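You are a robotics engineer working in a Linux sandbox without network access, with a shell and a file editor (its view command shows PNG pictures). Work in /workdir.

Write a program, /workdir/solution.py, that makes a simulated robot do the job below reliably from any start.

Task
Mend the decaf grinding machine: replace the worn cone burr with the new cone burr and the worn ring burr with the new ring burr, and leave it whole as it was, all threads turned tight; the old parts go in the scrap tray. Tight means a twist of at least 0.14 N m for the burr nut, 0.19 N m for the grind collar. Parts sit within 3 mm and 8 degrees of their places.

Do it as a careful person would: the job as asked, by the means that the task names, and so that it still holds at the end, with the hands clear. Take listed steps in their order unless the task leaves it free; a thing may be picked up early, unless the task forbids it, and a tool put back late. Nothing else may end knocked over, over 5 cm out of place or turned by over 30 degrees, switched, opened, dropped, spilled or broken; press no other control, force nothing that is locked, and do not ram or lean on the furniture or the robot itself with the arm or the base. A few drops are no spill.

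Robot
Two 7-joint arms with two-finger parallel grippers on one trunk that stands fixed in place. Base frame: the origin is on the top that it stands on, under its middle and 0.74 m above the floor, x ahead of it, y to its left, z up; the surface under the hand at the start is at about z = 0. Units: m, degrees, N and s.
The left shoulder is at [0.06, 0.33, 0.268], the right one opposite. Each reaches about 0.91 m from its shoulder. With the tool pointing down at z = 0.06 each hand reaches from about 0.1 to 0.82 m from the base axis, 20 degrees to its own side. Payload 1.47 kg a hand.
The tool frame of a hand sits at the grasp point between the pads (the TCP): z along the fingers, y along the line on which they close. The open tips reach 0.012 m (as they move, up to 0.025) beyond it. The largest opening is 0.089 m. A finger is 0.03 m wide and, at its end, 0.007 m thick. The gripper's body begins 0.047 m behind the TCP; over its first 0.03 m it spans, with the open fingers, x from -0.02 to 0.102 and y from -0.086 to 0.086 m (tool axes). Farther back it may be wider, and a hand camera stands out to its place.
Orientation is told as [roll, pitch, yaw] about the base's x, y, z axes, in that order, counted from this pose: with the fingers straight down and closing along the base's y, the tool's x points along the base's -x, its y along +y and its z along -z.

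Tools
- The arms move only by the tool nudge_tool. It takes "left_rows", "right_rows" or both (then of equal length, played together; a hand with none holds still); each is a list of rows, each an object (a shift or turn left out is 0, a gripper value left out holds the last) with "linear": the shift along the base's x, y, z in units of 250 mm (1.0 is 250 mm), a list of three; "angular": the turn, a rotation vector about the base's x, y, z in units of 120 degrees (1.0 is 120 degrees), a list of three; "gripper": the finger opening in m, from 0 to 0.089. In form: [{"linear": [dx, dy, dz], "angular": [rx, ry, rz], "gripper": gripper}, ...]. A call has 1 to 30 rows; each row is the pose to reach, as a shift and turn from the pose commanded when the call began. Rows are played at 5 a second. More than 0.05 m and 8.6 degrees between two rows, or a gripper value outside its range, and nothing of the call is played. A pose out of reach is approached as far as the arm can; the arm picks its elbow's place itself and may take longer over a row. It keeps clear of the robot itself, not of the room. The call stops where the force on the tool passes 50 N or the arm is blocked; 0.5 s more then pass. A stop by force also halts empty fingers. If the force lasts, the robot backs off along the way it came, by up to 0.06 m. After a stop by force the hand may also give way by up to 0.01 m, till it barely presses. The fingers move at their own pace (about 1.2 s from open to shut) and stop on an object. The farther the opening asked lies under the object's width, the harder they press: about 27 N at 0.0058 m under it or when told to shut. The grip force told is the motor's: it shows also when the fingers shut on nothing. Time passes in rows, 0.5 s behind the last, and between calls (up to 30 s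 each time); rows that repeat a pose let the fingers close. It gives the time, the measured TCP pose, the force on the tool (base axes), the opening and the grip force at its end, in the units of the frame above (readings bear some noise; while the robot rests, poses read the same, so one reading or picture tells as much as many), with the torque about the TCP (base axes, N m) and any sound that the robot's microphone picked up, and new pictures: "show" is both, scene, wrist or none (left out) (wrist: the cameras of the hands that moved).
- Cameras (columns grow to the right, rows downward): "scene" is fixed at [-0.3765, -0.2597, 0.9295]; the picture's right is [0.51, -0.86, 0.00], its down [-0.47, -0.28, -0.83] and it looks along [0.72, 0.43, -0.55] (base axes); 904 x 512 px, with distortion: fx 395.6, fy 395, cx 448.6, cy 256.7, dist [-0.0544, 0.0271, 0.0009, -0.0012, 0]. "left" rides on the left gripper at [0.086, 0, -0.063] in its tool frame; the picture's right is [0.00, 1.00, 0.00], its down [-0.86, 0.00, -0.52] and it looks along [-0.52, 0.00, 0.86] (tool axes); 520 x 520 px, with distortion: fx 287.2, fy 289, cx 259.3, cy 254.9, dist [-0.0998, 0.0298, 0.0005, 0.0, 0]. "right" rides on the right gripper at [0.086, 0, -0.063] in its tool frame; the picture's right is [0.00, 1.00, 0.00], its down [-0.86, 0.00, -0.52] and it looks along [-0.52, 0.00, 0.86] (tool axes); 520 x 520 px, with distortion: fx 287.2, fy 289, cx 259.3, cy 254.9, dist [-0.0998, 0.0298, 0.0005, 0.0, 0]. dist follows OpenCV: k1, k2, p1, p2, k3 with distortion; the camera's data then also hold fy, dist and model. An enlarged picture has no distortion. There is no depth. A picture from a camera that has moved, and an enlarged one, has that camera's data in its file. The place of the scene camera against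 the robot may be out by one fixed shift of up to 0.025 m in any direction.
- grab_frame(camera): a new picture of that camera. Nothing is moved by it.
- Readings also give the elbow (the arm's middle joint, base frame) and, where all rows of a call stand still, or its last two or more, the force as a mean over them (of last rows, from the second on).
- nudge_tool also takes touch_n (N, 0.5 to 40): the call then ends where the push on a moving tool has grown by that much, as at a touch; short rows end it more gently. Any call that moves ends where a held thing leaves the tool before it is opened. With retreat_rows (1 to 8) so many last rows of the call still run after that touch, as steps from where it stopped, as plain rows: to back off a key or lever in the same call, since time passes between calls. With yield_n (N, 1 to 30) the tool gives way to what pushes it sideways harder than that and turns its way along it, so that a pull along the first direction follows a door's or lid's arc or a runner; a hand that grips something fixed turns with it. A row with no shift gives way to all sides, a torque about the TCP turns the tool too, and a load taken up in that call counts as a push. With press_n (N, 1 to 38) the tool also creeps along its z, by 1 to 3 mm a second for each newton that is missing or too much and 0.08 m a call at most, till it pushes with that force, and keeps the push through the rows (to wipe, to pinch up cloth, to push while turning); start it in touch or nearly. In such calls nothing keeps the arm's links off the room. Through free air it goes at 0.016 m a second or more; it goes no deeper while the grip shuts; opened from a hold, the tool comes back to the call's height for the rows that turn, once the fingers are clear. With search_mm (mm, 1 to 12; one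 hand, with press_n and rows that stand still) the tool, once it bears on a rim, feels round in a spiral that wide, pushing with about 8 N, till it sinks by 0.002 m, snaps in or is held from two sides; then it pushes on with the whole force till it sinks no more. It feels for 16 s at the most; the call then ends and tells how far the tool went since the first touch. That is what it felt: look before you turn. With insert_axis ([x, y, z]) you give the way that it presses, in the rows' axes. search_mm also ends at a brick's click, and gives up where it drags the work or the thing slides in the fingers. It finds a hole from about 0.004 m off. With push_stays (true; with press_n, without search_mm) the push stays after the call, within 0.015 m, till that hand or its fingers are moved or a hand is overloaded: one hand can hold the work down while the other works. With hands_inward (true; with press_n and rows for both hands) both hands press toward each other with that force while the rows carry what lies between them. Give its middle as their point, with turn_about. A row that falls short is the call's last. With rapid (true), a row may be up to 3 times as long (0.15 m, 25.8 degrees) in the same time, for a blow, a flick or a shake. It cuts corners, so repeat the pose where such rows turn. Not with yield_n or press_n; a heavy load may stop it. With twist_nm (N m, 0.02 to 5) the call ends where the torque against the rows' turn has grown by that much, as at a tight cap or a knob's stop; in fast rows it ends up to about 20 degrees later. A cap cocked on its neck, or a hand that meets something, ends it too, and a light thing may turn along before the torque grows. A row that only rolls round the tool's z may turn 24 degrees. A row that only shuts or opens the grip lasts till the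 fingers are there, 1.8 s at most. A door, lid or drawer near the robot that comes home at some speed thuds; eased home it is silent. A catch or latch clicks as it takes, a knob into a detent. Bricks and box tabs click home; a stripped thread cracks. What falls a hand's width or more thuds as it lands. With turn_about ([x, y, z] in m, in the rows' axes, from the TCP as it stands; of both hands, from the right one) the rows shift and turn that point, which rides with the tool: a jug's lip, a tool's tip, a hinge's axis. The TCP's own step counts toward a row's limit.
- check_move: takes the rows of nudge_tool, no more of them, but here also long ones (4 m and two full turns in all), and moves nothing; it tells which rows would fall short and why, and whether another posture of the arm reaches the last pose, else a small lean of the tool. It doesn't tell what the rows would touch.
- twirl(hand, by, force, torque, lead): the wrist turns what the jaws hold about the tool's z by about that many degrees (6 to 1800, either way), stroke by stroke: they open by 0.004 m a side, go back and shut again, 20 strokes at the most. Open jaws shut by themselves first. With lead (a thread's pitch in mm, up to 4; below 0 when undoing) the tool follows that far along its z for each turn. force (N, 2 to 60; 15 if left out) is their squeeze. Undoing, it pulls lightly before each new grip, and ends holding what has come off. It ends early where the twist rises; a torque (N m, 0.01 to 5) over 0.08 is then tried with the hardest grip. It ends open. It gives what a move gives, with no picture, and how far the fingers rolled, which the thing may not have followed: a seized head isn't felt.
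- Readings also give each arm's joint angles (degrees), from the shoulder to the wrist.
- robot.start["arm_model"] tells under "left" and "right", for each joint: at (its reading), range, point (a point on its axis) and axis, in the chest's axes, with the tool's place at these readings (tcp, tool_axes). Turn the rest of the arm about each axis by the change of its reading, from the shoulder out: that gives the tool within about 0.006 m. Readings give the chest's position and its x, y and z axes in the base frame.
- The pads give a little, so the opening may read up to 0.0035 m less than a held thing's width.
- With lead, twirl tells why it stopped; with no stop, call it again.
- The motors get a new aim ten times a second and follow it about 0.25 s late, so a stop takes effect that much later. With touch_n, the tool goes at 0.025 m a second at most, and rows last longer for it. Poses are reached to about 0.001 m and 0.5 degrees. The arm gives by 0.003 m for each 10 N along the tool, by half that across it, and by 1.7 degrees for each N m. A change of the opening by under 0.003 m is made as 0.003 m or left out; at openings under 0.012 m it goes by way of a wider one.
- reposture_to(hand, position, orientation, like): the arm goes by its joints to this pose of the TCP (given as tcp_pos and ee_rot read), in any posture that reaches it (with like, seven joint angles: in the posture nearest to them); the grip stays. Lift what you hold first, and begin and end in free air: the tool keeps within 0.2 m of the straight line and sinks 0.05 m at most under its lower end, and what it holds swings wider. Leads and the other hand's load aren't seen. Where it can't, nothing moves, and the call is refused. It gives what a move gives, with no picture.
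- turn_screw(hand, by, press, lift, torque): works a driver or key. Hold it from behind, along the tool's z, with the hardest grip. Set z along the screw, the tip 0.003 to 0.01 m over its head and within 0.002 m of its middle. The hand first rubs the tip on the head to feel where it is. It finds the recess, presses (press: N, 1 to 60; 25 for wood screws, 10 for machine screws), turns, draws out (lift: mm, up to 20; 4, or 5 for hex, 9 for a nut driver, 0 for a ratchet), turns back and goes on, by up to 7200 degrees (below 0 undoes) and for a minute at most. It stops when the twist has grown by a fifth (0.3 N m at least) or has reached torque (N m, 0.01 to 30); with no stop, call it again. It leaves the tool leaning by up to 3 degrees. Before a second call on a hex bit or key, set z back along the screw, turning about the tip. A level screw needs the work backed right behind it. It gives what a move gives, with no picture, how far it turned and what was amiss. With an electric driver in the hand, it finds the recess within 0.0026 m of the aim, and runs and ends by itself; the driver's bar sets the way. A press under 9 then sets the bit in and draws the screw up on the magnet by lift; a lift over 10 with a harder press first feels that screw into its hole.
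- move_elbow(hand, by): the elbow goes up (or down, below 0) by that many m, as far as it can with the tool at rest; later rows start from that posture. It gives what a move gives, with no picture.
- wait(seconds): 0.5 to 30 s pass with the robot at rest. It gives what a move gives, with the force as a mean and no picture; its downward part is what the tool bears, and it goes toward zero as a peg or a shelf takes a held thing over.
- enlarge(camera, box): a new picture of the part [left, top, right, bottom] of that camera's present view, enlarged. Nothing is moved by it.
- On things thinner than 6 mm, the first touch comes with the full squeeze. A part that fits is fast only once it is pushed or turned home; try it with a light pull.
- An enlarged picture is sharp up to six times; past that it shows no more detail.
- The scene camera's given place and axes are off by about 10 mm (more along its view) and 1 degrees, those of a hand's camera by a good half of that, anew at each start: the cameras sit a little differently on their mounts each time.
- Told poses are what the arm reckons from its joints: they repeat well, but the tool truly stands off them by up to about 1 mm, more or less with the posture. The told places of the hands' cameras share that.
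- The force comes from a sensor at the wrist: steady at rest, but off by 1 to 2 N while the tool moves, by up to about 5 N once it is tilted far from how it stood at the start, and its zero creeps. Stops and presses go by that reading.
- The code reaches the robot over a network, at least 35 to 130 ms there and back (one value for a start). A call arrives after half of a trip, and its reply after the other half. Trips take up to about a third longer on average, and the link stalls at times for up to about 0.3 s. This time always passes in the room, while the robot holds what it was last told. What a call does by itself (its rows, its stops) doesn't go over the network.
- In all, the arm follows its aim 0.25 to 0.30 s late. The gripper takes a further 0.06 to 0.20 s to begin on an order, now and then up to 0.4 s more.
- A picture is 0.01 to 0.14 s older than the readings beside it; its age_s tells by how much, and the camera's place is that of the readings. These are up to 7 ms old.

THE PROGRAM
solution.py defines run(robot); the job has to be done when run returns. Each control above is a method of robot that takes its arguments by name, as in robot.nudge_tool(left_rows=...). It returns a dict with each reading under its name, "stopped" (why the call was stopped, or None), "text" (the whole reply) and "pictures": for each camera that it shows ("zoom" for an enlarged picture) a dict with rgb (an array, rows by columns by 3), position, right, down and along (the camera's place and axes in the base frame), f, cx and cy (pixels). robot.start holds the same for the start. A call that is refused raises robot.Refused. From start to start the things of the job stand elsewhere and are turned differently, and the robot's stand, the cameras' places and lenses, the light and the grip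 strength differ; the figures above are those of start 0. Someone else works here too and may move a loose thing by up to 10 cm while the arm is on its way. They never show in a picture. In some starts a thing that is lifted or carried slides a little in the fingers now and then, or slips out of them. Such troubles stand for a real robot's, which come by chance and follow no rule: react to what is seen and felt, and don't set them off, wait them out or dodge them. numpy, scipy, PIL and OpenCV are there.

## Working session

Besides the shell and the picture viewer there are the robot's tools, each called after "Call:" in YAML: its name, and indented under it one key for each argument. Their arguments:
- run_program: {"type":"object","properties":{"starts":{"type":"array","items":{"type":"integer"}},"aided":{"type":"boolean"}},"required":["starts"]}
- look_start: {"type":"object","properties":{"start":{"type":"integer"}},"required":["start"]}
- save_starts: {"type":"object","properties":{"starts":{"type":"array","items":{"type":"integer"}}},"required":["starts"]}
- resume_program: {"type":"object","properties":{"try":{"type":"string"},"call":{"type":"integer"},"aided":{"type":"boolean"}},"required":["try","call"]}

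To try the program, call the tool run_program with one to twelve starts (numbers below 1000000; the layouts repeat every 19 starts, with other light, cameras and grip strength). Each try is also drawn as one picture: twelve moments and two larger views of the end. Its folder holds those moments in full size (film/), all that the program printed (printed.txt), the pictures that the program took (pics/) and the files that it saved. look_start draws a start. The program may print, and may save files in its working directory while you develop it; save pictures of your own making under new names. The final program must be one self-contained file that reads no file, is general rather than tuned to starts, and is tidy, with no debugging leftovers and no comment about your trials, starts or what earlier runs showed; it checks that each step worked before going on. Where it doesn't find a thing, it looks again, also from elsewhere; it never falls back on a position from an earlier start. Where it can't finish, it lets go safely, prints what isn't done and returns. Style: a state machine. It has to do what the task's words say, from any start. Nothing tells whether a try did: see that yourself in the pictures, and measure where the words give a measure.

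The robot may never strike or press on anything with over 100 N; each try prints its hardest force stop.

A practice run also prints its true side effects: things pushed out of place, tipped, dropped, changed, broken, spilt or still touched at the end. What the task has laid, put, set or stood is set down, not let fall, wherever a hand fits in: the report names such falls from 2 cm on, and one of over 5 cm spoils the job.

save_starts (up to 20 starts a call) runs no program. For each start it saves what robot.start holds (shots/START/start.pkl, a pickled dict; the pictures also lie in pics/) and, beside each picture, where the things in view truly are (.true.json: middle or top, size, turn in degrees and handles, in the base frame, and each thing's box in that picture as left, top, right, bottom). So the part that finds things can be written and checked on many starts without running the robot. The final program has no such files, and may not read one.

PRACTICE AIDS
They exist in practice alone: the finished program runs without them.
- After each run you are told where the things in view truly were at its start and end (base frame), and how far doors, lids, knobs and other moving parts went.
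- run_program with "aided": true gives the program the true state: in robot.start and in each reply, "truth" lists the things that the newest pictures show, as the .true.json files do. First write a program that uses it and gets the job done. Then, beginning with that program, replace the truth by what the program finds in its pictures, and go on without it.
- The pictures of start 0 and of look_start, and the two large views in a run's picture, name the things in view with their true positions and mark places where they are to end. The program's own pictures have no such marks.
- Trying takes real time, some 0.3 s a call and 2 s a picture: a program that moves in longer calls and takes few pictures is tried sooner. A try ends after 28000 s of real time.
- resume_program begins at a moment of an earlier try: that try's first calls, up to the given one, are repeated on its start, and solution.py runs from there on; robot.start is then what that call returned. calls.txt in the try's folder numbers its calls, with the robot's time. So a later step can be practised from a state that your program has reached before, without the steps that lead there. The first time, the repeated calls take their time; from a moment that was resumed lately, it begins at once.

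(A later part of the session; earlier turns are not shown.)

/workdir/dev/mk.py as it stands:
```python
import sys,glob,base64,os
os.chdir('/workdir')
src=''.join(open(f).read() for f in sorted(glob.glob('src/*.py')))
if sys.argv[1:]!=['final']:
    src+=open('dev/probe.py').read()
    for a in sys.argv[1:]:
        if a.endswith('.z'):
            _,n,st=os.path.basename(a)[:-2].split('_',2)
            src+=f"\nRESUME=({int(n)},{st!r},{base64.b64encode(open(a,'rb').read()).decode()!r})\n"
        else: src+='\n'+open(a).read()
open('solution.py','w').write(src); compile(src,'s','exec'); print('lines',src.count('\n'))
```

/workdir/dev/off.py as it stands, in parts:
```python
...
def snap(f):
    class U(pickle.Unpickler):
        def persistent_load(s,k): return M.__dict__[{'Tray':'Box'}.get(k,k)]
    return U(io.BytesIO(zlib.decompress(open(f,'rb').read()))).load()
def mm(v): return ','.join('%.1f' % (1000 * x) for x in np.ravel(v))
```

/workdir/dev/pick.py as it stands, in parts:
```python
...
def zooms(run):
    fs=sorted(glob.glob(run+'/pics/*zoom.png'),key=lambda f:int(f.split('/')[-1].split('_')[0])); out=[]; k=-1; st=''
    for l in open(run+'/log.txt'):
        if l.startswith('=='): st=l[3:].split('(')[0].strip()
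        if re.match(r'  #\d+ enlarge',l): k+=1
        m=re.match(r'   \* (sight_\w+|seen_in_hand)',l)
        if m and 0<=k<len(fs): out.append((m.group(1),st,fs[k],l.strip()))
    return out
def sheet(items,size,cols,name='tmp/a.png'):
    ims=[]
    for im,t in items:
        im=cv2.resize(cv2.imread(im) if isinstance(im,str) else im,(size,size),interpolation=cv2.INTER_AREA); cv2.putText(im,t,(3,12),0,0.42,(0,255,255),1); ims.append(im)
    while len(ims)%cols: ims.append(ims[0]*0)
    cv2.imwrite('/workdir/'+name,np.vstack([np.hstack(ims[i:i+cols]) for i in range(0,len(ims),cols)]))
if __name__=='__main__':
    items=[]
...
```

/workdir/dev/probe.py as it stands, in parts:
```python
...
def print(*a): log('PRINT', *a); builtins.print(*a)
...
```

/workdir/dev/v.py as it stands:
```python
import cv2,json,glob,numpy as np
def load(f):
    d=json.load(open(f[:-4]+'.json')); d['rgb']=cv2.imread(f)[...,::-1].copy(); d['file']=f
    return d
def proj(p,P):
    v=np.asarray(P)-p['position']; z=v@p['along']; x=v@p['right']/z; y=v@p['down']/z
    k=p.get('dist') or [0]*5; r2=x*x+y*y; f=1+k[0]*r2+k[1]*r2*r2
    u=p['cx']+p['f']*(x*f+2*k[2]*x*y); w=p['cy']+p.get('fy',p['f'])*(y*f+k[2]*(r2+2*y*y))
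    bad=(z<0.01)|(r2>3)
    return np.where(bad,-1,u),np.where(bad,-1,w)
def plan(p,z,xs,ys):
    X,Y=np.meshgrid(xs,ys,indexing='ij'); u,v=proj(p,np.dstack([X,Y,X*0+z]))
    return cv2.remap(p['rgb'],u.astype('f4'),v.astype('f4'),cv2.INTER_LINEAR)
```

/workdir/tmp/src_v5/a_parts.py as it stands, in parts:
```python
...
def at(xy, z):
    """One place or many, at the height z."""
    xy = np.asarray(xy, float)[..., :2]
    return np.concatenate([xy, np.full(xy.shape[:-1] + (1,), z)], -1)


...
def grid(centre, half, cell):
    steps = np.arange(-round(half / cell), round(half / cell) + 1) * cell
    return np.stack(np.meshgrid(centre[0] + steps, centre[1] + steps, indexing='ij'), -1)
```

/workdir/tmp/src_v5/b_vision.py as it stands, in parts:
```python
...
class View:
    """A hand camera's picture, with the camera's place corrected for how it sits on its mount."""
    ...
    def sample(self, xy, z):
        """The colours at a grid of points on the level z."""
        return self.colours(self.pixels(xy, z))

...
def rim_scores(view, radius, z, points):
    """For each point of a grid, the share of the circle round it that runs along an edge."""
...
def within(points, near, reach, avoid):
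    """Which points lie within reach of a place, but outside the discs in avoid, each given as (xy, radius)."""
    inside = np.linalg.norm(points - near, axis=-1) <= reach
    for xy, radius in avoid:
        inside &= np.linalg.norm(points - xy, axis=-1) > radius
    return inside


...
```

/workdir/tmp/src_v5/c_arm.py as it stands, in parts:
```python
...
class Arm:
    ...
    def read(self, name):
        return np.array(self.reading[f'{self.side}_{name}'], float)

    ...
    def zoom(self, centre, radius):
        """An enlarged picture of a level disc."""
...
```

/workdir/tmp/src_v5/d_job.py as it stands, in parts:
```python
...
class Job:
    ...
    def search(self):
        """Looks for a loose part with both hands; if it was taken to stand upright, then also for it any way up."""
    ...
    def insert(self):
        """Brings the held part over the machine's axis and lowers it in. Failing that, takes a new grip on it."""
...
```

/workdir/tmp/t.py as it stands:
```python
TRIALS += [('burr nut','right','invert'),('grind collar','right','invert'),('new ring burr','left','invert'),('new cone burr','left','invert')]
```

Call:
run_program:
  starts: [53,54,55,56,57,58,59,60,61,62]

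```text
start 53: the program ran to its end; ended at 777 s after 451 calls; force stops 0; side effects: none; picture: runs/048_start53/film.png
truly, at the start (base frame, m): decaf grinder middle [0.226, 0.047, 0.087], turned -131.0 degrees; new cone burr middle [0.302, 0.401, 0.018], turned -88.0 degrees; new ring burr middle [0.305, 0.334, 0.017], turned -88.0 degrees; dose hopper middle [0.243, 0.033, 0.197], turned -131.0 degrees; hopper lid middle [0.243, 0.033, 0.233], turned -131.0 degrees; catch cup middle [0.193, 0.076, 0.042], turned -131.0 degrees; grind collar middle [0.243, 0.033, 0.161], turned -131.0 degrees; burr scrap tray top [0.301, -0.313, 0.006], turned -92.0 degrees; burr change leaflet middle [0.56, -0.084, 0.293], turned -86.0 degrees; spares tray middle [0.303, 0.363, 0.008], turned -88.0 degrees
truly, at the end (base frame, m): decaf grinder middle [0.226, 0.047, 0.087], turned -131.0 degrees; new cone burr middle [0.243, 0.032, 0.152], turned -93.0 degrees; new ring burr middle [0.242, 0.033, 0.151], turned -91.0 degrees; dose hopper middle [0.243, 0.032, 0.197], turned 142.0 degrees; hopper lid middle [0.243, 0.032, 0.233], turned 142.0 degrees; catch cup middle [0.193, 0.076, 0.042], turned -131.0 degrees; grind collar middle [0.243, 0.033, 0.161], turned -7.0 degrees; worn cone burr middle [0.314, -0.277, 0.018], turned -173.0 degrees; worn ring burr middle [0.297, -0.334, 0.017], turned -87.0 degrees; burr scrap tray top [0.301, -0.313, 0.006], turned -92.0 degrees; orange t-shirt middle [0.313, 0.604, 0.036], its own corners (two of the hem, then the upper outer ends) [[0.258, 0.522, 0.006], [0.249, 0.688, 0.013], [0.286, 0.655, 0.015], [0.309, 0.573, 0.005]], the middle of its top edge [0.322, 0.664, 0.009], 19% lying open; red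 napkin middle [0.264, -0.533, 0.018], its own corners [[0.197, -0.449, 0.005], [0.176, -0.61, 0.005], [0.356, -0.593, 0.005], [0.324, -0.449, 0.005]], 33% lying open; linen basket middle [0.266, -0.535, 0.018], turned -90.0 degrees; laundry basket middle [0.306, 0.598, 0.023], turned -90.0 degrees; spares tray middle [0.303, 0.363, 0.008], turned -88.0 degrees
The grinder has its new burrs and is whole again.

start 54: the program ran to its end; ended at 751 s after 451 calls; force stops 0; side effects: none; picture: runs/048_start54/film.png
truly, at the start (base frame, m): decaf grinder middle [0.272, -0.059, 0.087], turned -54.0 degrees; new cone burr middle [0.304, 0.359, 0.018], turned -90.0 degrees; new ring burr middle [0.304, 0.291, 0.017], turned -90.0 degrees; dose hopper middle [0.29, -0.046, 0.197], turned -54.0 degrees; hopper lid middle [0.29, -0.046, 0.233], turned -54.0 degrees; catch cup middle [0.237, -0.085, 0.042], turned -54.0 degrees; grind collar middle [0.29, -0.046, 0.161], turned -54.0 degrees; burr scrap tray top [0.301, -0.334, 0.006], turned -81.0 degrees; burr change leaflet middle [0.582, -0.199, 0.293], turned -91.0 degrees
truly, at the end (base frame, m): decaf grinder middle [0.272, -0.059, 0.087], turned -54.0 degrees; new cone burr middle [0.29, -0.046, 0.152], turned -83.0 degrees; new ring burr middle [0.29, -0.046, 0.151], turned -98.0 degrees; dose hopper middle [0.29, -0.045, 0.197], turned 41.0 degrees; hopper lid middle [0.29, -0.045, 0.233], turned 41.0 degrees; catch cup middle [0.237, -0.084, 0.042], turned -54.0 degrees; grind collar middle [0.29, -0.046, 0.161], turned 12.0 degrees; worn cone burr middle [0.313, -0.37, 0.018], turned 143.0 degrees; worn ring burr middle [0.297, -0.315, 0.017], turned 175.0 degrees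; burr scrap tray top [0.301, -0.334, 0.006], turned -81.0 degrees; orange t-shirt middle [0.313, 0.554, 0.036], its own corners (two of the hem, then the upper outer ends) [[0.258, 0.472, 0.006], [0.249, 0.638, 0.013], [0.286, 0.605, 0.015], [0.309, 0.523, 0.005]], the middle of its top edge [0.322, 0.614, 0.009], 19% lying open; red napkin middle [0.264, -0.583, 0.018], its own corners [[0.197, -0.499, 0.005], [0.176, -0.66, 0.005], [0.356, -0.643, 0.005], [0.324, -0.499, 0.005]], 33% lying open; laundry basket middle [0.306, 0.548, 0.023], turned -90.0 degrees; linen basket middle [0.266, -0.585, 0.018], turned -90.0 degrees
The grinder has its new burrs and is whole again.

start 55: the program ran to its end; ended at 794 s after 455 calls; force stops 0; side effects: none; picture: runs/048_start55/film.png
truly, at the start (base frame, m): decaf grinder middle [0.239, 0.073, 0.087], turned -68.0 degrees; new cone burr middle [0.305, 0.378, 0.018], turned -90.0 degrees; new ring burr middle [0.304, 0.31, 0.017], turned -90.0 degrees; dose hopper middle [0.26, 0.081, 0.197], turned -68.0 degrees; hopper lid middle [0.26, 0.081, 0.233], turned -68.0 degrees; catch cup middle [0.198, 0.056, 0.042], turned -68.0 degrees; grind collar middle [0.26, 0.081, 0.161], turned -68.0 degrees; burr scrap tray top [0.303, -0.264, 0.006], turned -112.0 degrees; burr change leaflet middle [0.569, -0.184, 0.293], turned -87.0 degrees
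truly, at the end (base frame, m): decaf grinder middle [0.239, 0.073, 0.087], turned -68.0 degrees; new cone burr middle [0.259, 0.081, 0.152], turned -97.0 degrees; new ring burr middle [0.259, 0.081, 0.151], turned -95.0 degrees; dose hopper middle [0.259, 0.082, 0.197], turned -116.0 degrees; hopper lid middle [0.259, 0.082, 0.233], turned -116.0 degrees; catch cup middle [0.198, 0.057, 0.042], turned -68.0 degrees; grind collar middle [0.26, 0.081, 0.161], turned -25.0 degrees; worn cone burr middle [0.295, -0.3, 0.018], turned -69.0 degrees; worn ring burr middle [0.311, -0.243, 0.017], turned -167.0 degrees; burr scrap tray top [0.303, -0.264, 0.006], turned -112.0 degrees; orange t-shirt middle [0.313, 0.604, 0.036], its own corners (two of the hem, then the upper outer ends) [[0.258, 0.522, 0.006], [0.25, 0.688, 0.013], [0.287, 0.655, 0.015], [0.309, 0.573, 0.005]], the middle of its top edge [0.322, 0.664, 0.009], 19% lying open; red napkin middle [0.264, -0.533, 0.018], its own corners [[0.197, -0.45, 0.005], [0.176, -0.61, 0.005], [0.356, -0.594, 0.005], [0.324, -0.449, 0.005]], 33% lying open; linen basket middle [0.266, -0.535, 0.018], turned -90.0 degrees; laundry basket middle [0.306, 0.598, 0.023], turned -90.0 degrees
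The grinder has its new burrs and is whole again.

start 56: the program ran to its end; ended at 770 s after 451 calls; force stops 0; side effects: none; picture: runs/048_start56/film.png
truly, at the start (base frame, m): decaf grinder middle [0.27, 0.0, 0.087], turned -107.0 degrees; new cone burr middle [0.305, 0.439, 0.018], turned -93.0 degrees; new ring burr middle [0.301, 0.371, 0.017], turned -93.0 degrees; dose hopper middle [0.291, -0.007, 0.197], turned -107.0 degrees; hopper lid middle [0.291, -0.007, 0.233], turned -107.0 degrees; catch cup middle [0.228, 0.012, 0.042], turned -107.0 degrees; grind collar middle [0.291, -0.007, 0.161], turned -107.0 degrees; burr scrap tray top [0.301, -0.215, 0.006], turned -95.0 degrees; burr change leaflet middle [0.581, -0.017, 0.293], turned -96.0 degrees; scrap tray middle [0.301, -0.215, 0.013], turned -95.0 degrees
truly, at the end (base frame, m): decaf grinder middle [0.27, -0.001, 0.087], turned -107.0 degrees; new cone burr middle [0.291, -0.007, 0.152], turned -90.0 degrees; new ring burr middle [0.29, -0.007, 0.151], turned -89.0 degrees; dose hopper middle [0.291, -0.007, 0.197], turned -12.0 degrees; hopper lid middle [0.291, -0.007, 0.233], turned -12.0 degrees; catch cup middle [0.228, 0.012, 0.042], turned -107.0 degrees; grind collar middle [0.291, -0.007, 0.161], turned 138.0 degrees; worn cone burr middle [0.313, -0.177, 0.018], turned 95.0 degrees; worn ring burr middle [0.297, -0.234, 0.017], turned 42.0 degrees; burr scrap tray top [0.301, -0.215, 0.006], turned -95.0 degrees; red napkin middle [0.264, -0.483, 0.018], its own corners [[0.197, -0.399, 0.005], [0.176, -0.56, 0.005], [0.356, -0.543, 0.005], [0.324, -0.399, 0.005]], 33% lying open; orange t-shirt middle [0.313, 0.654, 0.036], its own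 corners (two of the hem, then the upper outer ends) [[0.258, 0.572, 0.006], [0.249, 0.738, 0.013], [0.286, 0.705, 0.015], [0.309, 0.623, 0.005]], the middle of its top edge [0.322, 0.714, 0.009], 19% lying open; linen basket middle [0.266, -0.485, 0.018], turned -90.0 degrees; laundry basket middle [0.306, 0.648, 0.023], turned -90.0 degrees; spares tray middle [0.302, 0.401, 0.008], turned -93.0 degrees
The grinder has its new burrs and is whole again.

start 57: the program ran to its end; ended at 821 s after 483 calls; force stops 0; side effects: none; picture: runs/048_start57/film.png
truly, at the start (base frame, m): decaf grinder middle [0.281, 0.038, 0.087], turned -42.0 degrees; new cone burr middle [0.301, 0.38, 0.018], turned -87.0 degrees; new ring burr middle [0.304, 0.312, 0.017], turned -87.0 degrees; dose hopper middle [0.295, 0.055, 0.197], turned -42.0 degrees; hopper lid middle [0.295, 0.055, 0.233], turned -42.0 degrees; catch cup middle [0.251, 0.005, 0.042], turned -42.0 degrees; grind collar middle [0.295, 0.055, 0.161], turned -42.0 degrees; burr scrap tray top [0.302, -0.285, 0.006], turned -79.0 degrees; burr change leaflet middle [0.595, -0.054, 0.293], turned -92.0 degrees; spares tray middle [0.303, 0.342, 0.008], turned -87.0 degrees
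truly, at the end (base frame, m): decaf grinder middle [0.281, 0.038, 0.087], turned -42.0 degrees; new cone burr middle [0.295, 0.054, 0.152], turned -94.0 degrees; new ring burr middle [0.296, 0.055, 0.151], turned -91.0 degrees; dose hopper middle [0.296, 0.055, 0.197], turned -126.0 degrees; hopper lid middle [0.295, 0.055, 0.233], turned -125.0 degrees; catch cup middle [0.251, 0.005, 0.042], turned -42.0 degrees; grind collar middle [0.295, 0.055, 0.161], turned 1.0 degrees; worn cone burr middle [0.314, -0.321, 0.018], turned -23.0 degrees; worn ring burr middle [0.298, -0.264, 0.017], turned 27.0 degrees; burr scrap tray top [0.302, -0.285, 0.006], turned -79.0 degrees; orange t-shirt middle [0.313, 0.604, 0.036], its own corners (two of the hem, then the upper outer ends) [[0.258, 0.522, 0.006], [0.25, 0.688, 0.013], [0.287, 0.655, 0.015], [0.309, 0.573, 0.005]], the middle of its top edge [0.322, 0.664, 0.009], 19% lying open; red napkin middle [0.264, -0.533, 0.018], its own corners [[0.197, -0.45, 0.005], [0.176, -0.61, 0.005], [0.356, -0.594, 0.005], [0.324, -0.449, 0.005]], 33% lying open; linen basket middle [0.266, -0.535, 0.018], turned -90.0 degrees; laundry basket middle [0.306, 0.598, 0.023], turned -90.0 degrees
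The grinder has its new burrs and is whole again.

start 58: the program ran to its end; ended at 932 s after 561 calls; force stops 0; side effects: none; picture: runs/048_start58/film.png
truly, at the start (base frame, m): decaf grinder middle [0.219, 0.2, 0.087], turned -103.0 degrees; new cone burr middle [0.301, 0.508, 0.018], turned -90.0 degrees; new ring burr middle [0.301, 0.44, 0.017], turned -90.0 degrees; dose hopper middle [0.24, 0.195, 0.197], turned -103.0 degrees; hopper lid middle [0.24, 0.195, 0.233], turned -103.0 degrees; catch cup middle [0.176, 0.21, 0.042], turned -103.0 degrees; grind collar middle [0.24, 0.195, 0.161], turned -103.0 degrees; burr scrap tray top [0.301, -0.2, 0.006], turned -84.0 degrees; burr change leaflet middle [0.571, -0.097, 0.293], turned -87.0 degrees; bench brush middle [0.75, -0.08, 0.167], turned -82.0 degrees
truly, at the end (base frame, m): decaf grinder middle [0.219, 0.2, 0.087], turned -103.0 degrees; new cone burr middle [0.24, 0.195, 0.152], turned -108.0 degrees; new ring burr middle [0.241, 0.196, 0.151], turned -111.0 degrees; hopper lid middle [0.24, 0.195, 0.233], turned -37.0 degrees; catch cup middle [0.176, 0.21, 0.042], turned -103.0 degrees; worn cone burr middle [0.313, -0.235, 0.018], turned -12.0 degrees; worn ring burr middle [0.297, -0.179, 0.017], turned 20.0 degrees; burr scrap tray top [0.301, -0.2, 0.006], turned -84.0 degrees; red napkin middle [0.264, -0.433, 0.018], its own corners [[0.197, -0.349, 0.005], [0.176, -0.51, 0.005], [0.356, -0.493, 0.005], [0.324, -0.349, 0.005]], 33% lying open; spares tray middle [0.3, 0.47, 0.008], turned -90.0 degrees; linen basket middle [0.266, -0.435, 0.018], turned -90.0 degrees; orange t-shirt middle [0.313, 0.704, 0.036], its own corners (two of the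 hem, then the upper outer ends) [[0.258, 0.622, 0.006], [0.249, 0.788, 0.013], [0.286, 0.755, 0.015], [0.309, 0.673, 0.005]], the middle of its top edge [0.322, 0.764, 0.009], 19% lying open; laundry basket middle [0.306, 0.698, 0.023], turned -90.0 degrees
The worn ring burr has slipped out of the fingers.
The grinder has its new burrs and is whole again.

start 59: the program ran to its end; ended at 736 s after 447 calls; force stops 0; side effects: none; picture: runs/048_start59/film.png
truly, at the start (base frame, m): decaf grinder middle [0.199, 0.12, 0.087], turned -51.0 degrees; new cone burr middle [0.251, 0.408, 0.018], turned -90.0 degrees; new ring burr middle [0.251, 0.34, 0.017], turned -90.0 degrees; dose hopper middle [0.216, 0.134, 0.197], turned -51.0 degrees; hopper lid middle [0.216, 0.134, 0.233], turned -51.0 degrees; catch cup middle [0.165, 0.093, 0.042], turned -51.0 degrees; grind collar middle [0.216, 0.134, 0.161], turned -51.0 degrees; burr scrap tray top [0.251, -0.31, 0.006], turned -90.0 degrees; burr change leaflet middle [0.54, -0.184, 0.293], turned -91.0 degrees
truly, at the end (base frame, m): decaf grinder middle [0.199, 0.12, 0.087], turned -51.0 degrees; new cone burr middle [0.216, 0.134, 0.152], turned -108.0 degrees; new ring burr middle [0.216, 0.133, 0.151], turned -102.0 degrees; dose hopper middle [0.216, 0.134, 0.197], turned 47.0 degrees; hopper lid middle [0.217, 0.134, 0.233], turned 44.0 degrees; catch cup middle [0.165, 0.093, 0.042], turned -51.0 degrees; grind collar middle [0.216, 0.134, 0.161], turned 6.0 degrees; worn cone burr middle [0.259, -0.346, 0.018], turned -52.0 degrees; worn ring burr middle [0.254, -0.285, 0.017], turned 37.0 degrees; burr scrap tray top [0.251, -0.31, 0.006], turned -90.0 degrees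; orange t-shirt middle [0.263, 0.604, 0.036], its own corners (two of the hem, then the upper outer ends) [[0.208, 0.522, 0.006], [0.199, 0.688, 0.013], [0.236, 0.655, 0.015], [0.259, 0.573, 0.005]], the middle of its top edge [0.272, 0.664, 0.009], 19% lying open; red napkin middle [0.214, -0.533, 0.018], its own corners [[0.147, -0.449, 0.005], [0.126, -0.61, 0.005], [0.306, -0.593, 0.005], [0.274, -0.449, 0.005]], 33% lying open; linen basket middle [0.216, -0.535, 0.018], turned -90.0 degrees; laundry basket middle [0.256, 0.598, 0.023], turned -90.0 degrees; spares tray middle [0.25, 0.37, 0.008], turned -90.0 degrees
The grinder has its new burrs and is whole again.

start 60: the program ran to its end; ended at 893 s after 501 calls; force stops 0; side effects: none; picture: runs/048_start60/film.png
truly, at the start (base frame, m): decaf grinder middle [0.212, 0.159, 0.087], turned -96.0 degrees; new cone burr middle [0.301, 0.408, 0.018], turned -90.0 degrees; new ring burr middle [0.301, 0.34, 0.017], turned -90.0 degrees; dose hopper middle [0.234, 0.157, 0.197], turned -96.0 degrees; hopper lid middle [0.234, 0.157, 0.233], turned -96.0 degrees; catch cup middle [0.168, 0.163, 0.042], turned -96.0 degrees; grind collar middle [0.234, 0.157, 0.161], turned -96.0 degrees; burr scrap tray top [0.304, -0.335, 0.006], turned -95.0 degrees; burr change leaflet middle [0.564, -0.177, 0.293], turned -95.0 degrees
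truly, at the end (base frame, m): decaf grinder middle [0.212, 0.159, 0.087], turned -96.0 degrees; new cone burr middle [0.234, 0.156, 0.152], turned -111.0 degrees; new ring burr middle [0.234, 0.157, 0.151], turned -95.0 degrees; dose hopper middle [0.235, 0.156, 0.197], turned -176.0 degrees; hopper lid middle [0.234, 0.156, 0.233], turned -176.0 degrees; catch cup middle [0.169, 0.163, 0.042], turned -96.0 degrees; grind collar middle [0.234, 0.157, 0.161], turned -118.0 degrees; worn cone burr middle [0.293, -0.37, 0.018], turned -8.0 degrees; worn ring burr middle [0.31, -0.315, 0.017], turned 25.0 degrees; burr scrap tray top [0.304, -0.335, 0.006], turned -95.0 degrees; orange t-shirt middle [0.313, 0.604, 0.036], its own corners (two of the hem, then the upper outer ends) [[0.258, 0.522, 0.006], [0.249, 0.688, 0.013], [0.286, 0.655, 0.015], [0.309, 0.573, 0.005]], the middle of its top edge [0.322, 0.664, 0.009], 19% lying open; red napkin middle [0.264, -0.533, 0.018], its own corners [[0.197, -0.449, 0.005], [0.176, -0.61, 0.005], [0.356, -0.593, 0.005], [0.324, -0.449, 0.005]], 33% lying open; linen basket middle [0.266, -0.535, 0.018], turned -90.0 degrees; laundry basket middle [0.306, 0.598, 0.023], turned -90.0 degrees; spares tray middle [0.301, 0.37, 0.008], turned -90.0 degrees
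The grinder has its new burrs and is whole again.

start 61: the program ran to its end; ended at 960 s after 574 calls; force stops 0; side effects: none; picture: runs/048_start61/film.png
truly, at the start (base frame, m): decaf grinder middle [0.219, 0.095, 0.087], turned -126.0 degrees; new cone burr middle [0.301, 0.458, 0.018], turned -90.0 degrees; new ring burr middle [0.301, 0.39, 0.017], turned -90.0 degrees; dose hopper middle [0.236, 0.082, 0.197], turned -126.0 degrees; hopper lid middle [0.236, 0.082, 0.233], turned -126.0 degrees; catch cup middle [0.183, 0.121, 0.042], turned -126.0 degrees; grind collar middle [0.236, 0.082, 0.161], turned -126.0 degrees; burr scrap tray top [0.301, -0.242, 0.006], turned -104.0 degrees; burr change leaflet middle [0.58, -0.051, 0.293], turned -88.0 degrees; spares tray middle [0.301, 0.42, 0.008], turned -90.0 degrees
truly, at the end (base frame, m): decaf grinder middle [0.219, 0.096, 0.087], turned -127.0 degrees; new cone burr middle [0.237, 0.083, 0.152], turned -94.0 degrees; new ring burr middle [0.237, 0.082, 0.151], turned -90.0 degrees; dose hopper middle [0.237, 0.082, 0.197], turned -162.0 degrees; hopper lid middle [0.237, 0.082, 0.233], turned -162.0 degrees; catch cup middle [0.185, 0.123, 0.042], turned -127.0 degrees; grind collar middle [0.237, 0.083, 0.161], turned -64.0 degrees; worn cone burr middle [0.309, -0.206, 0.018], turned -17.0 degrees; worn ring burr middle [0.297, -0.262, 0.017], turned -101.0 degrees; burr scrap tray top [0.301, -0.242, 0.006], turned -104.0 degrees; red napkin middle [0.264, -0.483, 0.018], its own corners [[0.197, -0.4, 0.005], [0.176, -0.56, 0.005], [0.356, -0.544, 0.005], [0.324, -0.399, 0.005]], 33% lying open; orange t-shirt middle [0.313, 0.654, 0.036], its own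 corners (two of the hem, then the upper outer ends) [[0.258, 0.572, 0.006], [0.25, 0.738, 0.013], [0.287, 0.705, 0.015], [0.309, 0.623, 0.005]], the middle of its top edge [0.322, 0.714, 0.009], 19% lying open; linen basket middle [0.266, -0.485, 0.018], turned -90.0 degrees; spares tray middle [0.301, 0.42, 0.008], turned -90.0 degrees; laundry basket middle [0.306, 0.648, 0.023], turned -90.0 degrees
The grinder has its new burrs and is whole again.

start 62: the program ran to its end; ended at 752 s after 440 calls; force stops 0; side effects: none; picture: runs/048_start62/film.png
truly, at the start (base frame, m): decaf grinder middle [0.249, -0.013, 0.087], turned -103.0 degrees; new cone burr middle [0.301, 0.308, 0.018], turned -90.0 degrees; new ring burr middle [0.301, 0.24, 0.017], turned -90.0 degrees; dose hopper middle [0.271, -0.017, 0.197], turned -103.0 degrees; hopper lid middle [0.271, -0.017, 0.233], turned -103.0 degrees; catch cup middle [0.206, -0.003, 0.042], turned -103.0 degrees; grind collar middle [0.271, -0.017, 0.161], turned -103.0 degrees; burr scrap tray top [0.302, -0.333, 0.006], turned -124.0 degrees; burr change leaflet middle [0.599, -0.283, 0.293], turned -90.0 degrees; scrap tray middle [0.302, -0.333, 0.013], turned -124.0 degrees
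truly, at the end (base frame, m): decaf grinder middle [0.249, -0.013, 0.087], turned -103.0 degrees; new cone burr middle [0.271, -0.018, 0.152], turned -88.0 degrees; new ring burr middle [0.27, -0.018, 0.151], turned -87.0 degrees; dose hopper middle [0.27, -0.018, 0.197], turned -176.0 degrees; hopper lid middle [0.27, -0.017, 0.233], turned -176.0 degrees; catch cup middle [0.206, -0.003, 0.042], turned -103.0 degrees; grind collar middle [0.27, -0.018, 0.161], turned -26.0 degrees; worn cone burr middle [0.33, -0.309, 0.018], turned 83.0 degrees; worn ring burr middle [0.291, -0.353, 0.017], turned 53.0 degrees; burr scrap tray top [0.302, -0.333, 0.006], turned -124.0 degrees; orange t-shirt middle [0.313, 0.504, 0.036], its own corners (two of the hem, then the upper outer ends) [[0.258, 0.422, 0.006], [0.249, 0.588, 0.013], [0.286, 0.555, 0.015], [0.309, 0.473, 0.005]], the middle of its top edge [0.322, 0.564, 0.009], 19% lying open; laundry basket middle [0.306, 0.498, 0.023], turned -90.0 degrees; red napkin middle [0.264, -0.633, 0.018], its own corners [[0.197, -0.549, 0.005], [0.176, -0.71, 0.005], [0.356, -0.693, 0.005], [0.324, -0.549, 0.005]], 33% lying open; linen basket middle [0.266, -0.635, 0.018], turned -90.0 degrees; burr change leaflet middle [0.599, -0.283, 0.293], turned -90.0 degrees
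The grinder has its new burrs and is whole again.
```

View /workdir/runs/048_start58/film.png

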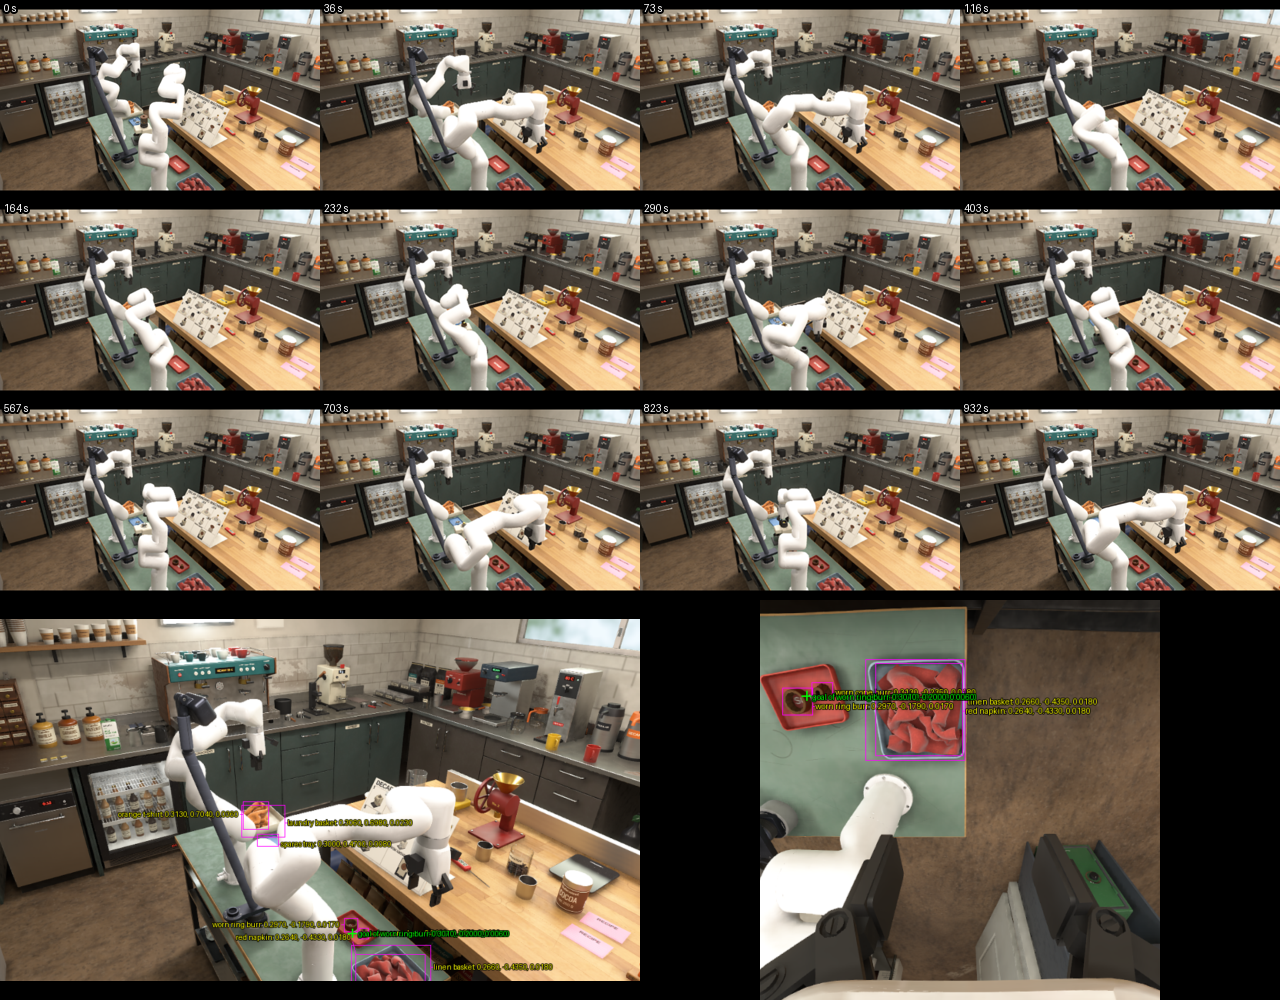

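```bash
cd /workdir && echo "TRIALS += [('new cone burr','left','invert'),('burr nut','right','lay'),('grind collar','right','lay'),('new ring burr','left','lay'),('new cone burr','left','lay'),('hopper','right',0.17)]" > tmp/t.py
python3 dev/mk.py runs/040_start43/snap_245_pick_up.z dev/x_top.py tmp/t.py
```

```text
lines 1699
```

Call:
resume_program:
  try: "040_start43"
  call: 245
  aided: true

```text
start 43: the program ran to its end; ended at 1234 s after 669 calls; force stops 0; side effects: none; picture: runs/049_start43/film.png
truly, at the start (base frame, m): decaf grinder middle [0.249, -0.013, 0.087], turned -103.0 degrees; new cone burr middle [0.301, 0.308, 0.018], turned -90.0 degrees; new ring burr middle [0.301, 0.24, 0.017], turned -90.0 degrees; dose hopper middle [0.271, -0.017, 0.197], turned -103.0 degrees; hopper lid middle [0.271, -0.017, 0.233], turned -103.0 degrees; catch cup middle [0.206, -0.003, 0.042], turned -103.0 degrees; grind collar middle [0.271, -0.017, 0.161], turned -103.0 degrees; burr scrap tray top [0.302, -0.333, 0.006], turned -124.0 degrees; burr change leaflet middle [0.599, -0.283, 0.293], turned -90.0 degrees; spares tray middle [0.301, 0.27, 0.008], turned -90.0 degrees
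truly, at the end (base frame, m): decaf grinder middle [0.249, -0.013, 0.087], turned -103.0 degrees; new cone burr middle [0.204, 0.135, 0.012], turned 98.0 degrees; new ring burr middle [0.156, -0.14, 0.011], turned 180.0 degrees; dose hopper middle [0.24, -0.187, 0.03], turned 26.0 degrees; hopper lid middle [0.094, -0.184, 0.015], turned 23.0 degrees; catch cup middle [0.206, -0.003, 0.042], turned -103.0 degrees; burr nut middle [0.239, -0.465, 0.008], turned 156.0 degrees; grind collar middle [0.312, 0.111, 0.018], turned -167.0 degrees; worn cone burr middle [0.331, -0.309, 0.018], turned 83.0 degrees; worn ring burr middle [0.292, -0.353, 0.017], turned 53.0 degrees; burr scrap tray top [0.302, -0.333, 0.006], turned -124.0 degrees; orange t-shirt middle [0.313, 0.504, 0.036], its own corners (two of the hem, then the upper outer ends) [[0.258, 0.422, 0.006], [0.249, 0.588, 0.013], [0.286, 0.555, 0.015], [0.309, 0.473, 0.005]], the middle of its top edge [0.322, 0.564, 0.009], 19% lying open; laundry basket middle [0.306, 0.498, 0.023], turned -90.0 degrees; red napkin middle [0.264, -0.633, 0.018], its own corners [[0.197, -0.549, 0.005], [0.176, -0.71, 0.005], [0.356, -0.693, 0.005], [0.324, -0.549, 0.005]], 33% lying open; linen basket middle [0.266, -0.635, 0.018], turned -90.0 degrees; burr change leaflet middle [0.599, -0.283, 0.293], turned -90.0 degrees
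The new cone burr has slipped out of the fingers.
The hopper has slipped out of the fingers.
Stopped: could not get at the open hopper.
Not done: fit the open hopper
Not done: fit the hopper lid
Not done: take the hopper off
```

```bash
cd /workdir && cp tmp/final_v5.py solution.py && python3 dev/sum.py 049 | cut -c1-1500
```

```text
##### 049_start43

  INJECT new cone burr invert recover@281 search@282 [T inverted tilt 180] pick_up@290 (r foot yaw -120 lean 0 ahead 0 room 33) lift@295 turn_over@296 set_down@310 [T upright tilt 0] pick_up@324 (r square yaw -119 lean 0 ahead 0 room 24) [T upright tilt 0] lift@333 set_down@339 [T upright tilt 0] pick_up@353 (r square yaw -92 lean 0 ahead 0 room 31) [T upright tilt 0] lift@362 set_down@368 [T upright tilt 0] pick_up@383 (l square yaw 90 lean 0 ahead 0 room 12) [T upright tilt 0] lift@393 set_down@399 [T upright tilt 0] pick_up@414 (l square yaw 222 lean 0 ahead 0 room 21) [T upright tilt 0] lift@425 set_down@431 [T upright tilt 0] pick_up@446 (r square yaw -209 lean 0 ahead 0 room 21) [T upright tilt 0] lift@456 
  INJECT hopper 0.17 recover@468 search@469 [F unknown tilt 90 at 219.0,-192.0,30.0] [F unknown tilt 90 at 219.0,-192.0,30.0] grope@569 find_pieces@573 [T inverted tilt 147] [T lying tilt 90] pick_up@590 (r foot yaw -220 lean 0 ahead 12 room 24) lift@595 turn_over@596 set_down@607 [F unknown tilt 0 at 240.0,-187.0,30.0] search@621 [F unknown tilt 0 at 240.0,-187.0,30.0] [F unknown tilt 0 at 240.0,-187.0,30.0] [F unknown tilt 0 at 240.0,-187.0,30.0] [F unknown tilt 0 at 240.0,-187.0,30.0] [F unknown tilt 0 at 240.0,-187.0,30.0] [F unknown tilt 0 at 240.0,-187.0,30.0] [F unknown tilt 0 at 240.0,-187.0,30.0] [F unknown tilt 0 at 240.0,-187.0,30.0] [F unknown tilt 0 at 240.0,-187.0,30.0] grope@737 search@779 [F unknown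 tilt 0 at 240.0,-187.0,30.0] [F unknown tilt 0 at 240.0,-187.0,30.0] [F unknown tilt 0 at 240.0,-187.0,30.0] [F unknown tilt 0 at 240.0,-187.0,30.0] [F unknown tilt 0 at 240.0,-187.0,30.0] [F unknown tilt 0 at 240.0,-187.0,30.0] [F unknown tilt 0 at 240.0,-187.0,30.0] [F unknown tilt 0 at 240.0,-187.0,30.0] [F unknown tilt 0 at 240.0,-187.0,30.0] [F unknown tilt 0 at 240.0,-187.0,30.0] [T lying tilt 0] pick_up@906 (None) make_room@906 pick_up@907 (None) make_room@907 pick_up@908 (None) make_room@908 pick_up@909 (None) make_room@909 pick_up@910 (None) make_room@910 pick_up@911 (None) make_room@911 !! Failure could not get at the open hopper give_up@911 finish@912 
  END 1234.3 [('open hopper', 'right', 'machine'), ('hopper lid', 'right', 'machine'), ('hopper', 'right', 'loose')]
```

```bash
cd /workdir; L=runs/049_start43/log.txt; awk '/== set_down open hopper/{f=1} f' $L | grep -E 'find_rim|sight_part|outline' | head -24 | cut -c1-120; python3 - <<'E'
import sys,glob; sys.path.insert(0,'dev')
from pick import *
z=zooms('runs/049_start43')
it=[(f,f.split('/')[-1][:4]+' '+st) for tag,st,f,l in z if 'hopper' in st and tag=='sight_part']
it=it[2:9]+[(sorted(glob.glob('runs/048_start58/pics/*zoom.png'))[-1],'58 last')]
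print([f for f,_ in it])
sheet(it,300,4)
E
```

```text
   * find_outline ('239.5,-190.5', None)
   * find_rim None
   * find_rim None
   * sight_part False 240.0,-188.0 foot 0.0 unknown [true 240.0,-187.0,30.0 tilt 0]
   * find_rim None
   * find_outline ('240.0,-190.0', None)
   * find_outline ('239.0,-190.0', None)
   * find_rim None
   * find_rim None
   * sight_part False 240.0,-190.0 foot 0.0 unknown [true 240.0,-187.0,30.0 tilt 0]
   * find_rim None
   * find_outline ('242.0,-188.0', None)
   * find_outline ('240.5,-190.0', None)
   * find_rim None
   * find_rim None
   * sight_part False 242.0,-188.0 foot 0.0 unknown [true 240.0,-187.0,30.0 tilt 0]
   * find_rim None
   * find_outline ('237.0,-188.0', None)
   * find_outline ('240.0,-190.0', None)
   * find_rim None
   * find_rim None
   * sight_part False 237.0,-188.0 foot 0.0 unknown [true 240.0,-187.0,30.0 tilt 0]
   * find_rim 248.5,-2.5 z=66 r=29.80 q=0.39 s=0.50
   * find_outline None
['runs/049_start43/pics/594_zoom.png', 'runs/049_start43/pics/633_zoom.png', 'runs/049_start43/pics/644_zoom.png', 'runs/049_start43/pics/676_zoom.png', 'runs/049_start43/pics/683_zoom.png', 'runs/049_start43/pics/690_zoom.png', 'runs/049_start43/pics/697_zoom.png', 'runs/048_start58/pics/614_zoom.png']
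```

View /workdir/tmp/a.png

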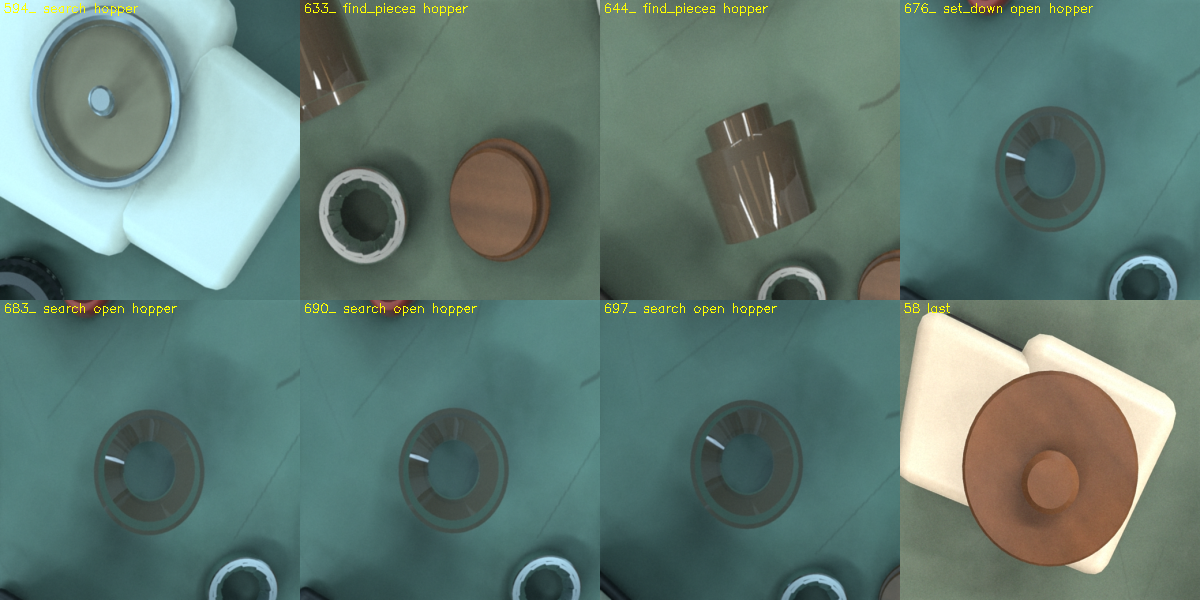

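```bash
cd /workdir && cat dev/off.py | head -30; cat runs/049_start43/pics/676_zoom.json | cut -c1-500; grep -h 'calibrate' runs/040_start43/log.txt runs/034_start33/log.txt runs/034_start18/log.txt | cut -c1-110; grep -h "sight_part.*" runs/034_start33/log.txt runs/034_start18/log.txt | tail -3 | cut -c1-120; ls runs/034_start33/*.z runs/034_start18/*.z | tail -4
```

```text
import sys,io,zlib,pickle,glob,numpy as np,cv2
sys.path[:0]=['/workdir/dev']
from v import load
from pick import zooms,sheet
G={'__name__':'sol'}
import types; M=types.ModuleType('sol'); sys.modules['sol']=M
exec(''.join(open(f).read() for f in sorted(glob.glob('/workdir/src/*.py'))),M.__dict__)
globals().update({k:v for k,v in M.__dict__.items() if not k.startswith('__')})
def snap(f):
    class U(pickle.Unpickler):
        def persistent_load(s,k): return M.__dict__[{'Tray':'Box'}.get(k,k)]
    return U(io.BytesIO(zlib.decompress(open(f,'rb').read()))).load()
def mm(v): return ','.join('%.1f' % (1000 * x) for x in np.ravel(v))
{"position": [0.2468, -0.1986, 0.3735], "right": [-0.9438, -0.3307, -0.0036], "down": [-0.286, 0.8109, 0.5106], "along": [-0.166, 0.4829, -0.8598], "f": 871.7, "cx": 247.8, "cy": 778.3, "age_s": 0.022}
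   * calibrate True left t=2.7,1.0,1.2 w=[-0.27 -0.3  -0.42] axis=270.2,-16.9 [true 271.0,-17.0,233.0 tilt 0] 
   * calibrate True right t=3.9,-4.6,-6.0 w=[ 0.04  0.11 -0.1 ] axis=271.1,-17.1 [true 271.0,-17.0,233.0 tilt 
   * calibrate True left t=-0.4,-1.7,-1.0 w=[0.06 0.12 0.6 ] axis=213.6,21.5 [true 214.0,22.0,233.0 tilt 0] mi
   * calibrate True right t=-0.6,2.8,-3.9 w=[0.31 0.14 0.38] axis=213.2,22.5 [true 214.0,22.0,233.0 tilt 0] mi
   * calibrate True left t=0.6,3.0,-3.6 w=[ 0.23  0.04 -0.31] axis=292.0,-6.6 [true 291.0,-7.0,233.0 tilt 0] m
   * calibrate True right t=3.7,-2.1,-6.2 w=[0.45 0.18 0.01] axis=291.1,-6.5 [true 291.0,-7.0,233.0 tilt 0] mi
   * sight_part False 283.0,263.0 foot 0.0 unknown [true 267.0,106.0,30.0 tilt 180]
   * sight_part False 267.1,-41.7 foot 0.0 unknown [true 267.0,106.0,30.0 tilt 180]
   * sight_part False 283.0,279.0 foot 0.0 unknown [true 267.0,106.0,30.0 tilt 180]
runs/034_start33/snap_194_search.z
runs/034_start33/snap_298_grope.z
runs/034_start33/snap_302_search.z
runs/034_start33/snap_406_grope.z
```

```bash
cd /workdir && grep -h "sight_part.*" runs/034_start33/log.txt | tail -1 | cut -c1-120; cat > dev/t15.py <<'E'
from off import *
def views(run,snapf,nums):
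    j=snap(snapf); out=[]
    side=None; seq=[]
    import re
    for l in open(run+'/log.txt'):
        m=re.match(r'  #\d+ enlarge (\w)',l)
        if m: seq.append(m[1])
    fs=sorted(glob.glob(run+'/pics/*zoom.png'),key=lambda f:int(f.split('/')[-1].split('_')[0]))
    for n in nums:
        f=f'{run}/pics/{n:03d}_zoom.png'; a=j.arms['left' if seq[fs.index(f)]=='l' else 'right']
        out.append(View(load(f),a.mount,a.white))
    return j,out
CASES=[('runs/049_start43','runs/040_start43/snap_245_pick_up.z',[676,683,697],(0.240,-0.187),'up'),
       ('runs/034_start33','runs/034_start33/snap_194_search.z',[96,100],None,'up'),
       ('runs/034_start18',sorted(glob.glob('runs/034_start18/*search.z'))[0],[107],(0.267,0.106),'inv')]
if __name__=='__main__':
  items=[]
  for run,sf,nums,xy,kind in CASES:
    j,vs=views(run,sf,nums)
    if xy is None:
        import re
        xy=[float(x)/1000 for x in re.findall(r'sight_part.*true (\S+),(\S+),',open(run+'/log.txt').read())[-1]]
    xy=np.array(xy)
    for v in vs:
        pts=grid(xy,0.04,0.0005); ins=within(pts,xy,0.002,())
        print(run,kind,'cam',mm(v.position-at(xy,0)))
        for z in (0.06,0.048,0.03,0.012,0.0):
            rs=np.arange(0.012,0.033,0.0005); s=np.array([(rim_scores(v,r,z,pts)*ins).max() for r in rs])
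            print('  z',z,[(round(rs[k]*1000,1),round(float(s[k]),2)) for k in range(1,len(rs)-1) if s[k]>0.35 and s[k]>=s[k-1] and s[k]>=s[k+1]].__repr__().replace('np.float64',''))
        items.append((np.ascontiguousarray(v.sample(grid(xy,0.045,0.0003),0.06)[...,::-1].astype('u1')),kind))
  sheet(items,300,3)
E
cd /workdir && PYTHONPATH=dev python3 dev/t15.py
```

```text
   * sight_part False 205.5,44.0 foot 0.0 unknown [true 270.0,-74.0,30.0 tilt 0]Traceback (most recent call last):
  File "/workdir/dev/t15.py", line 1, in <module>
    from off import *
  File "/workdir/dev/off.py", line 1, in <module>
    import sys,io,zlib,pickle,glob,numpy as np,cv2
ModuleNotFoundError: No module named 'cv2'
```

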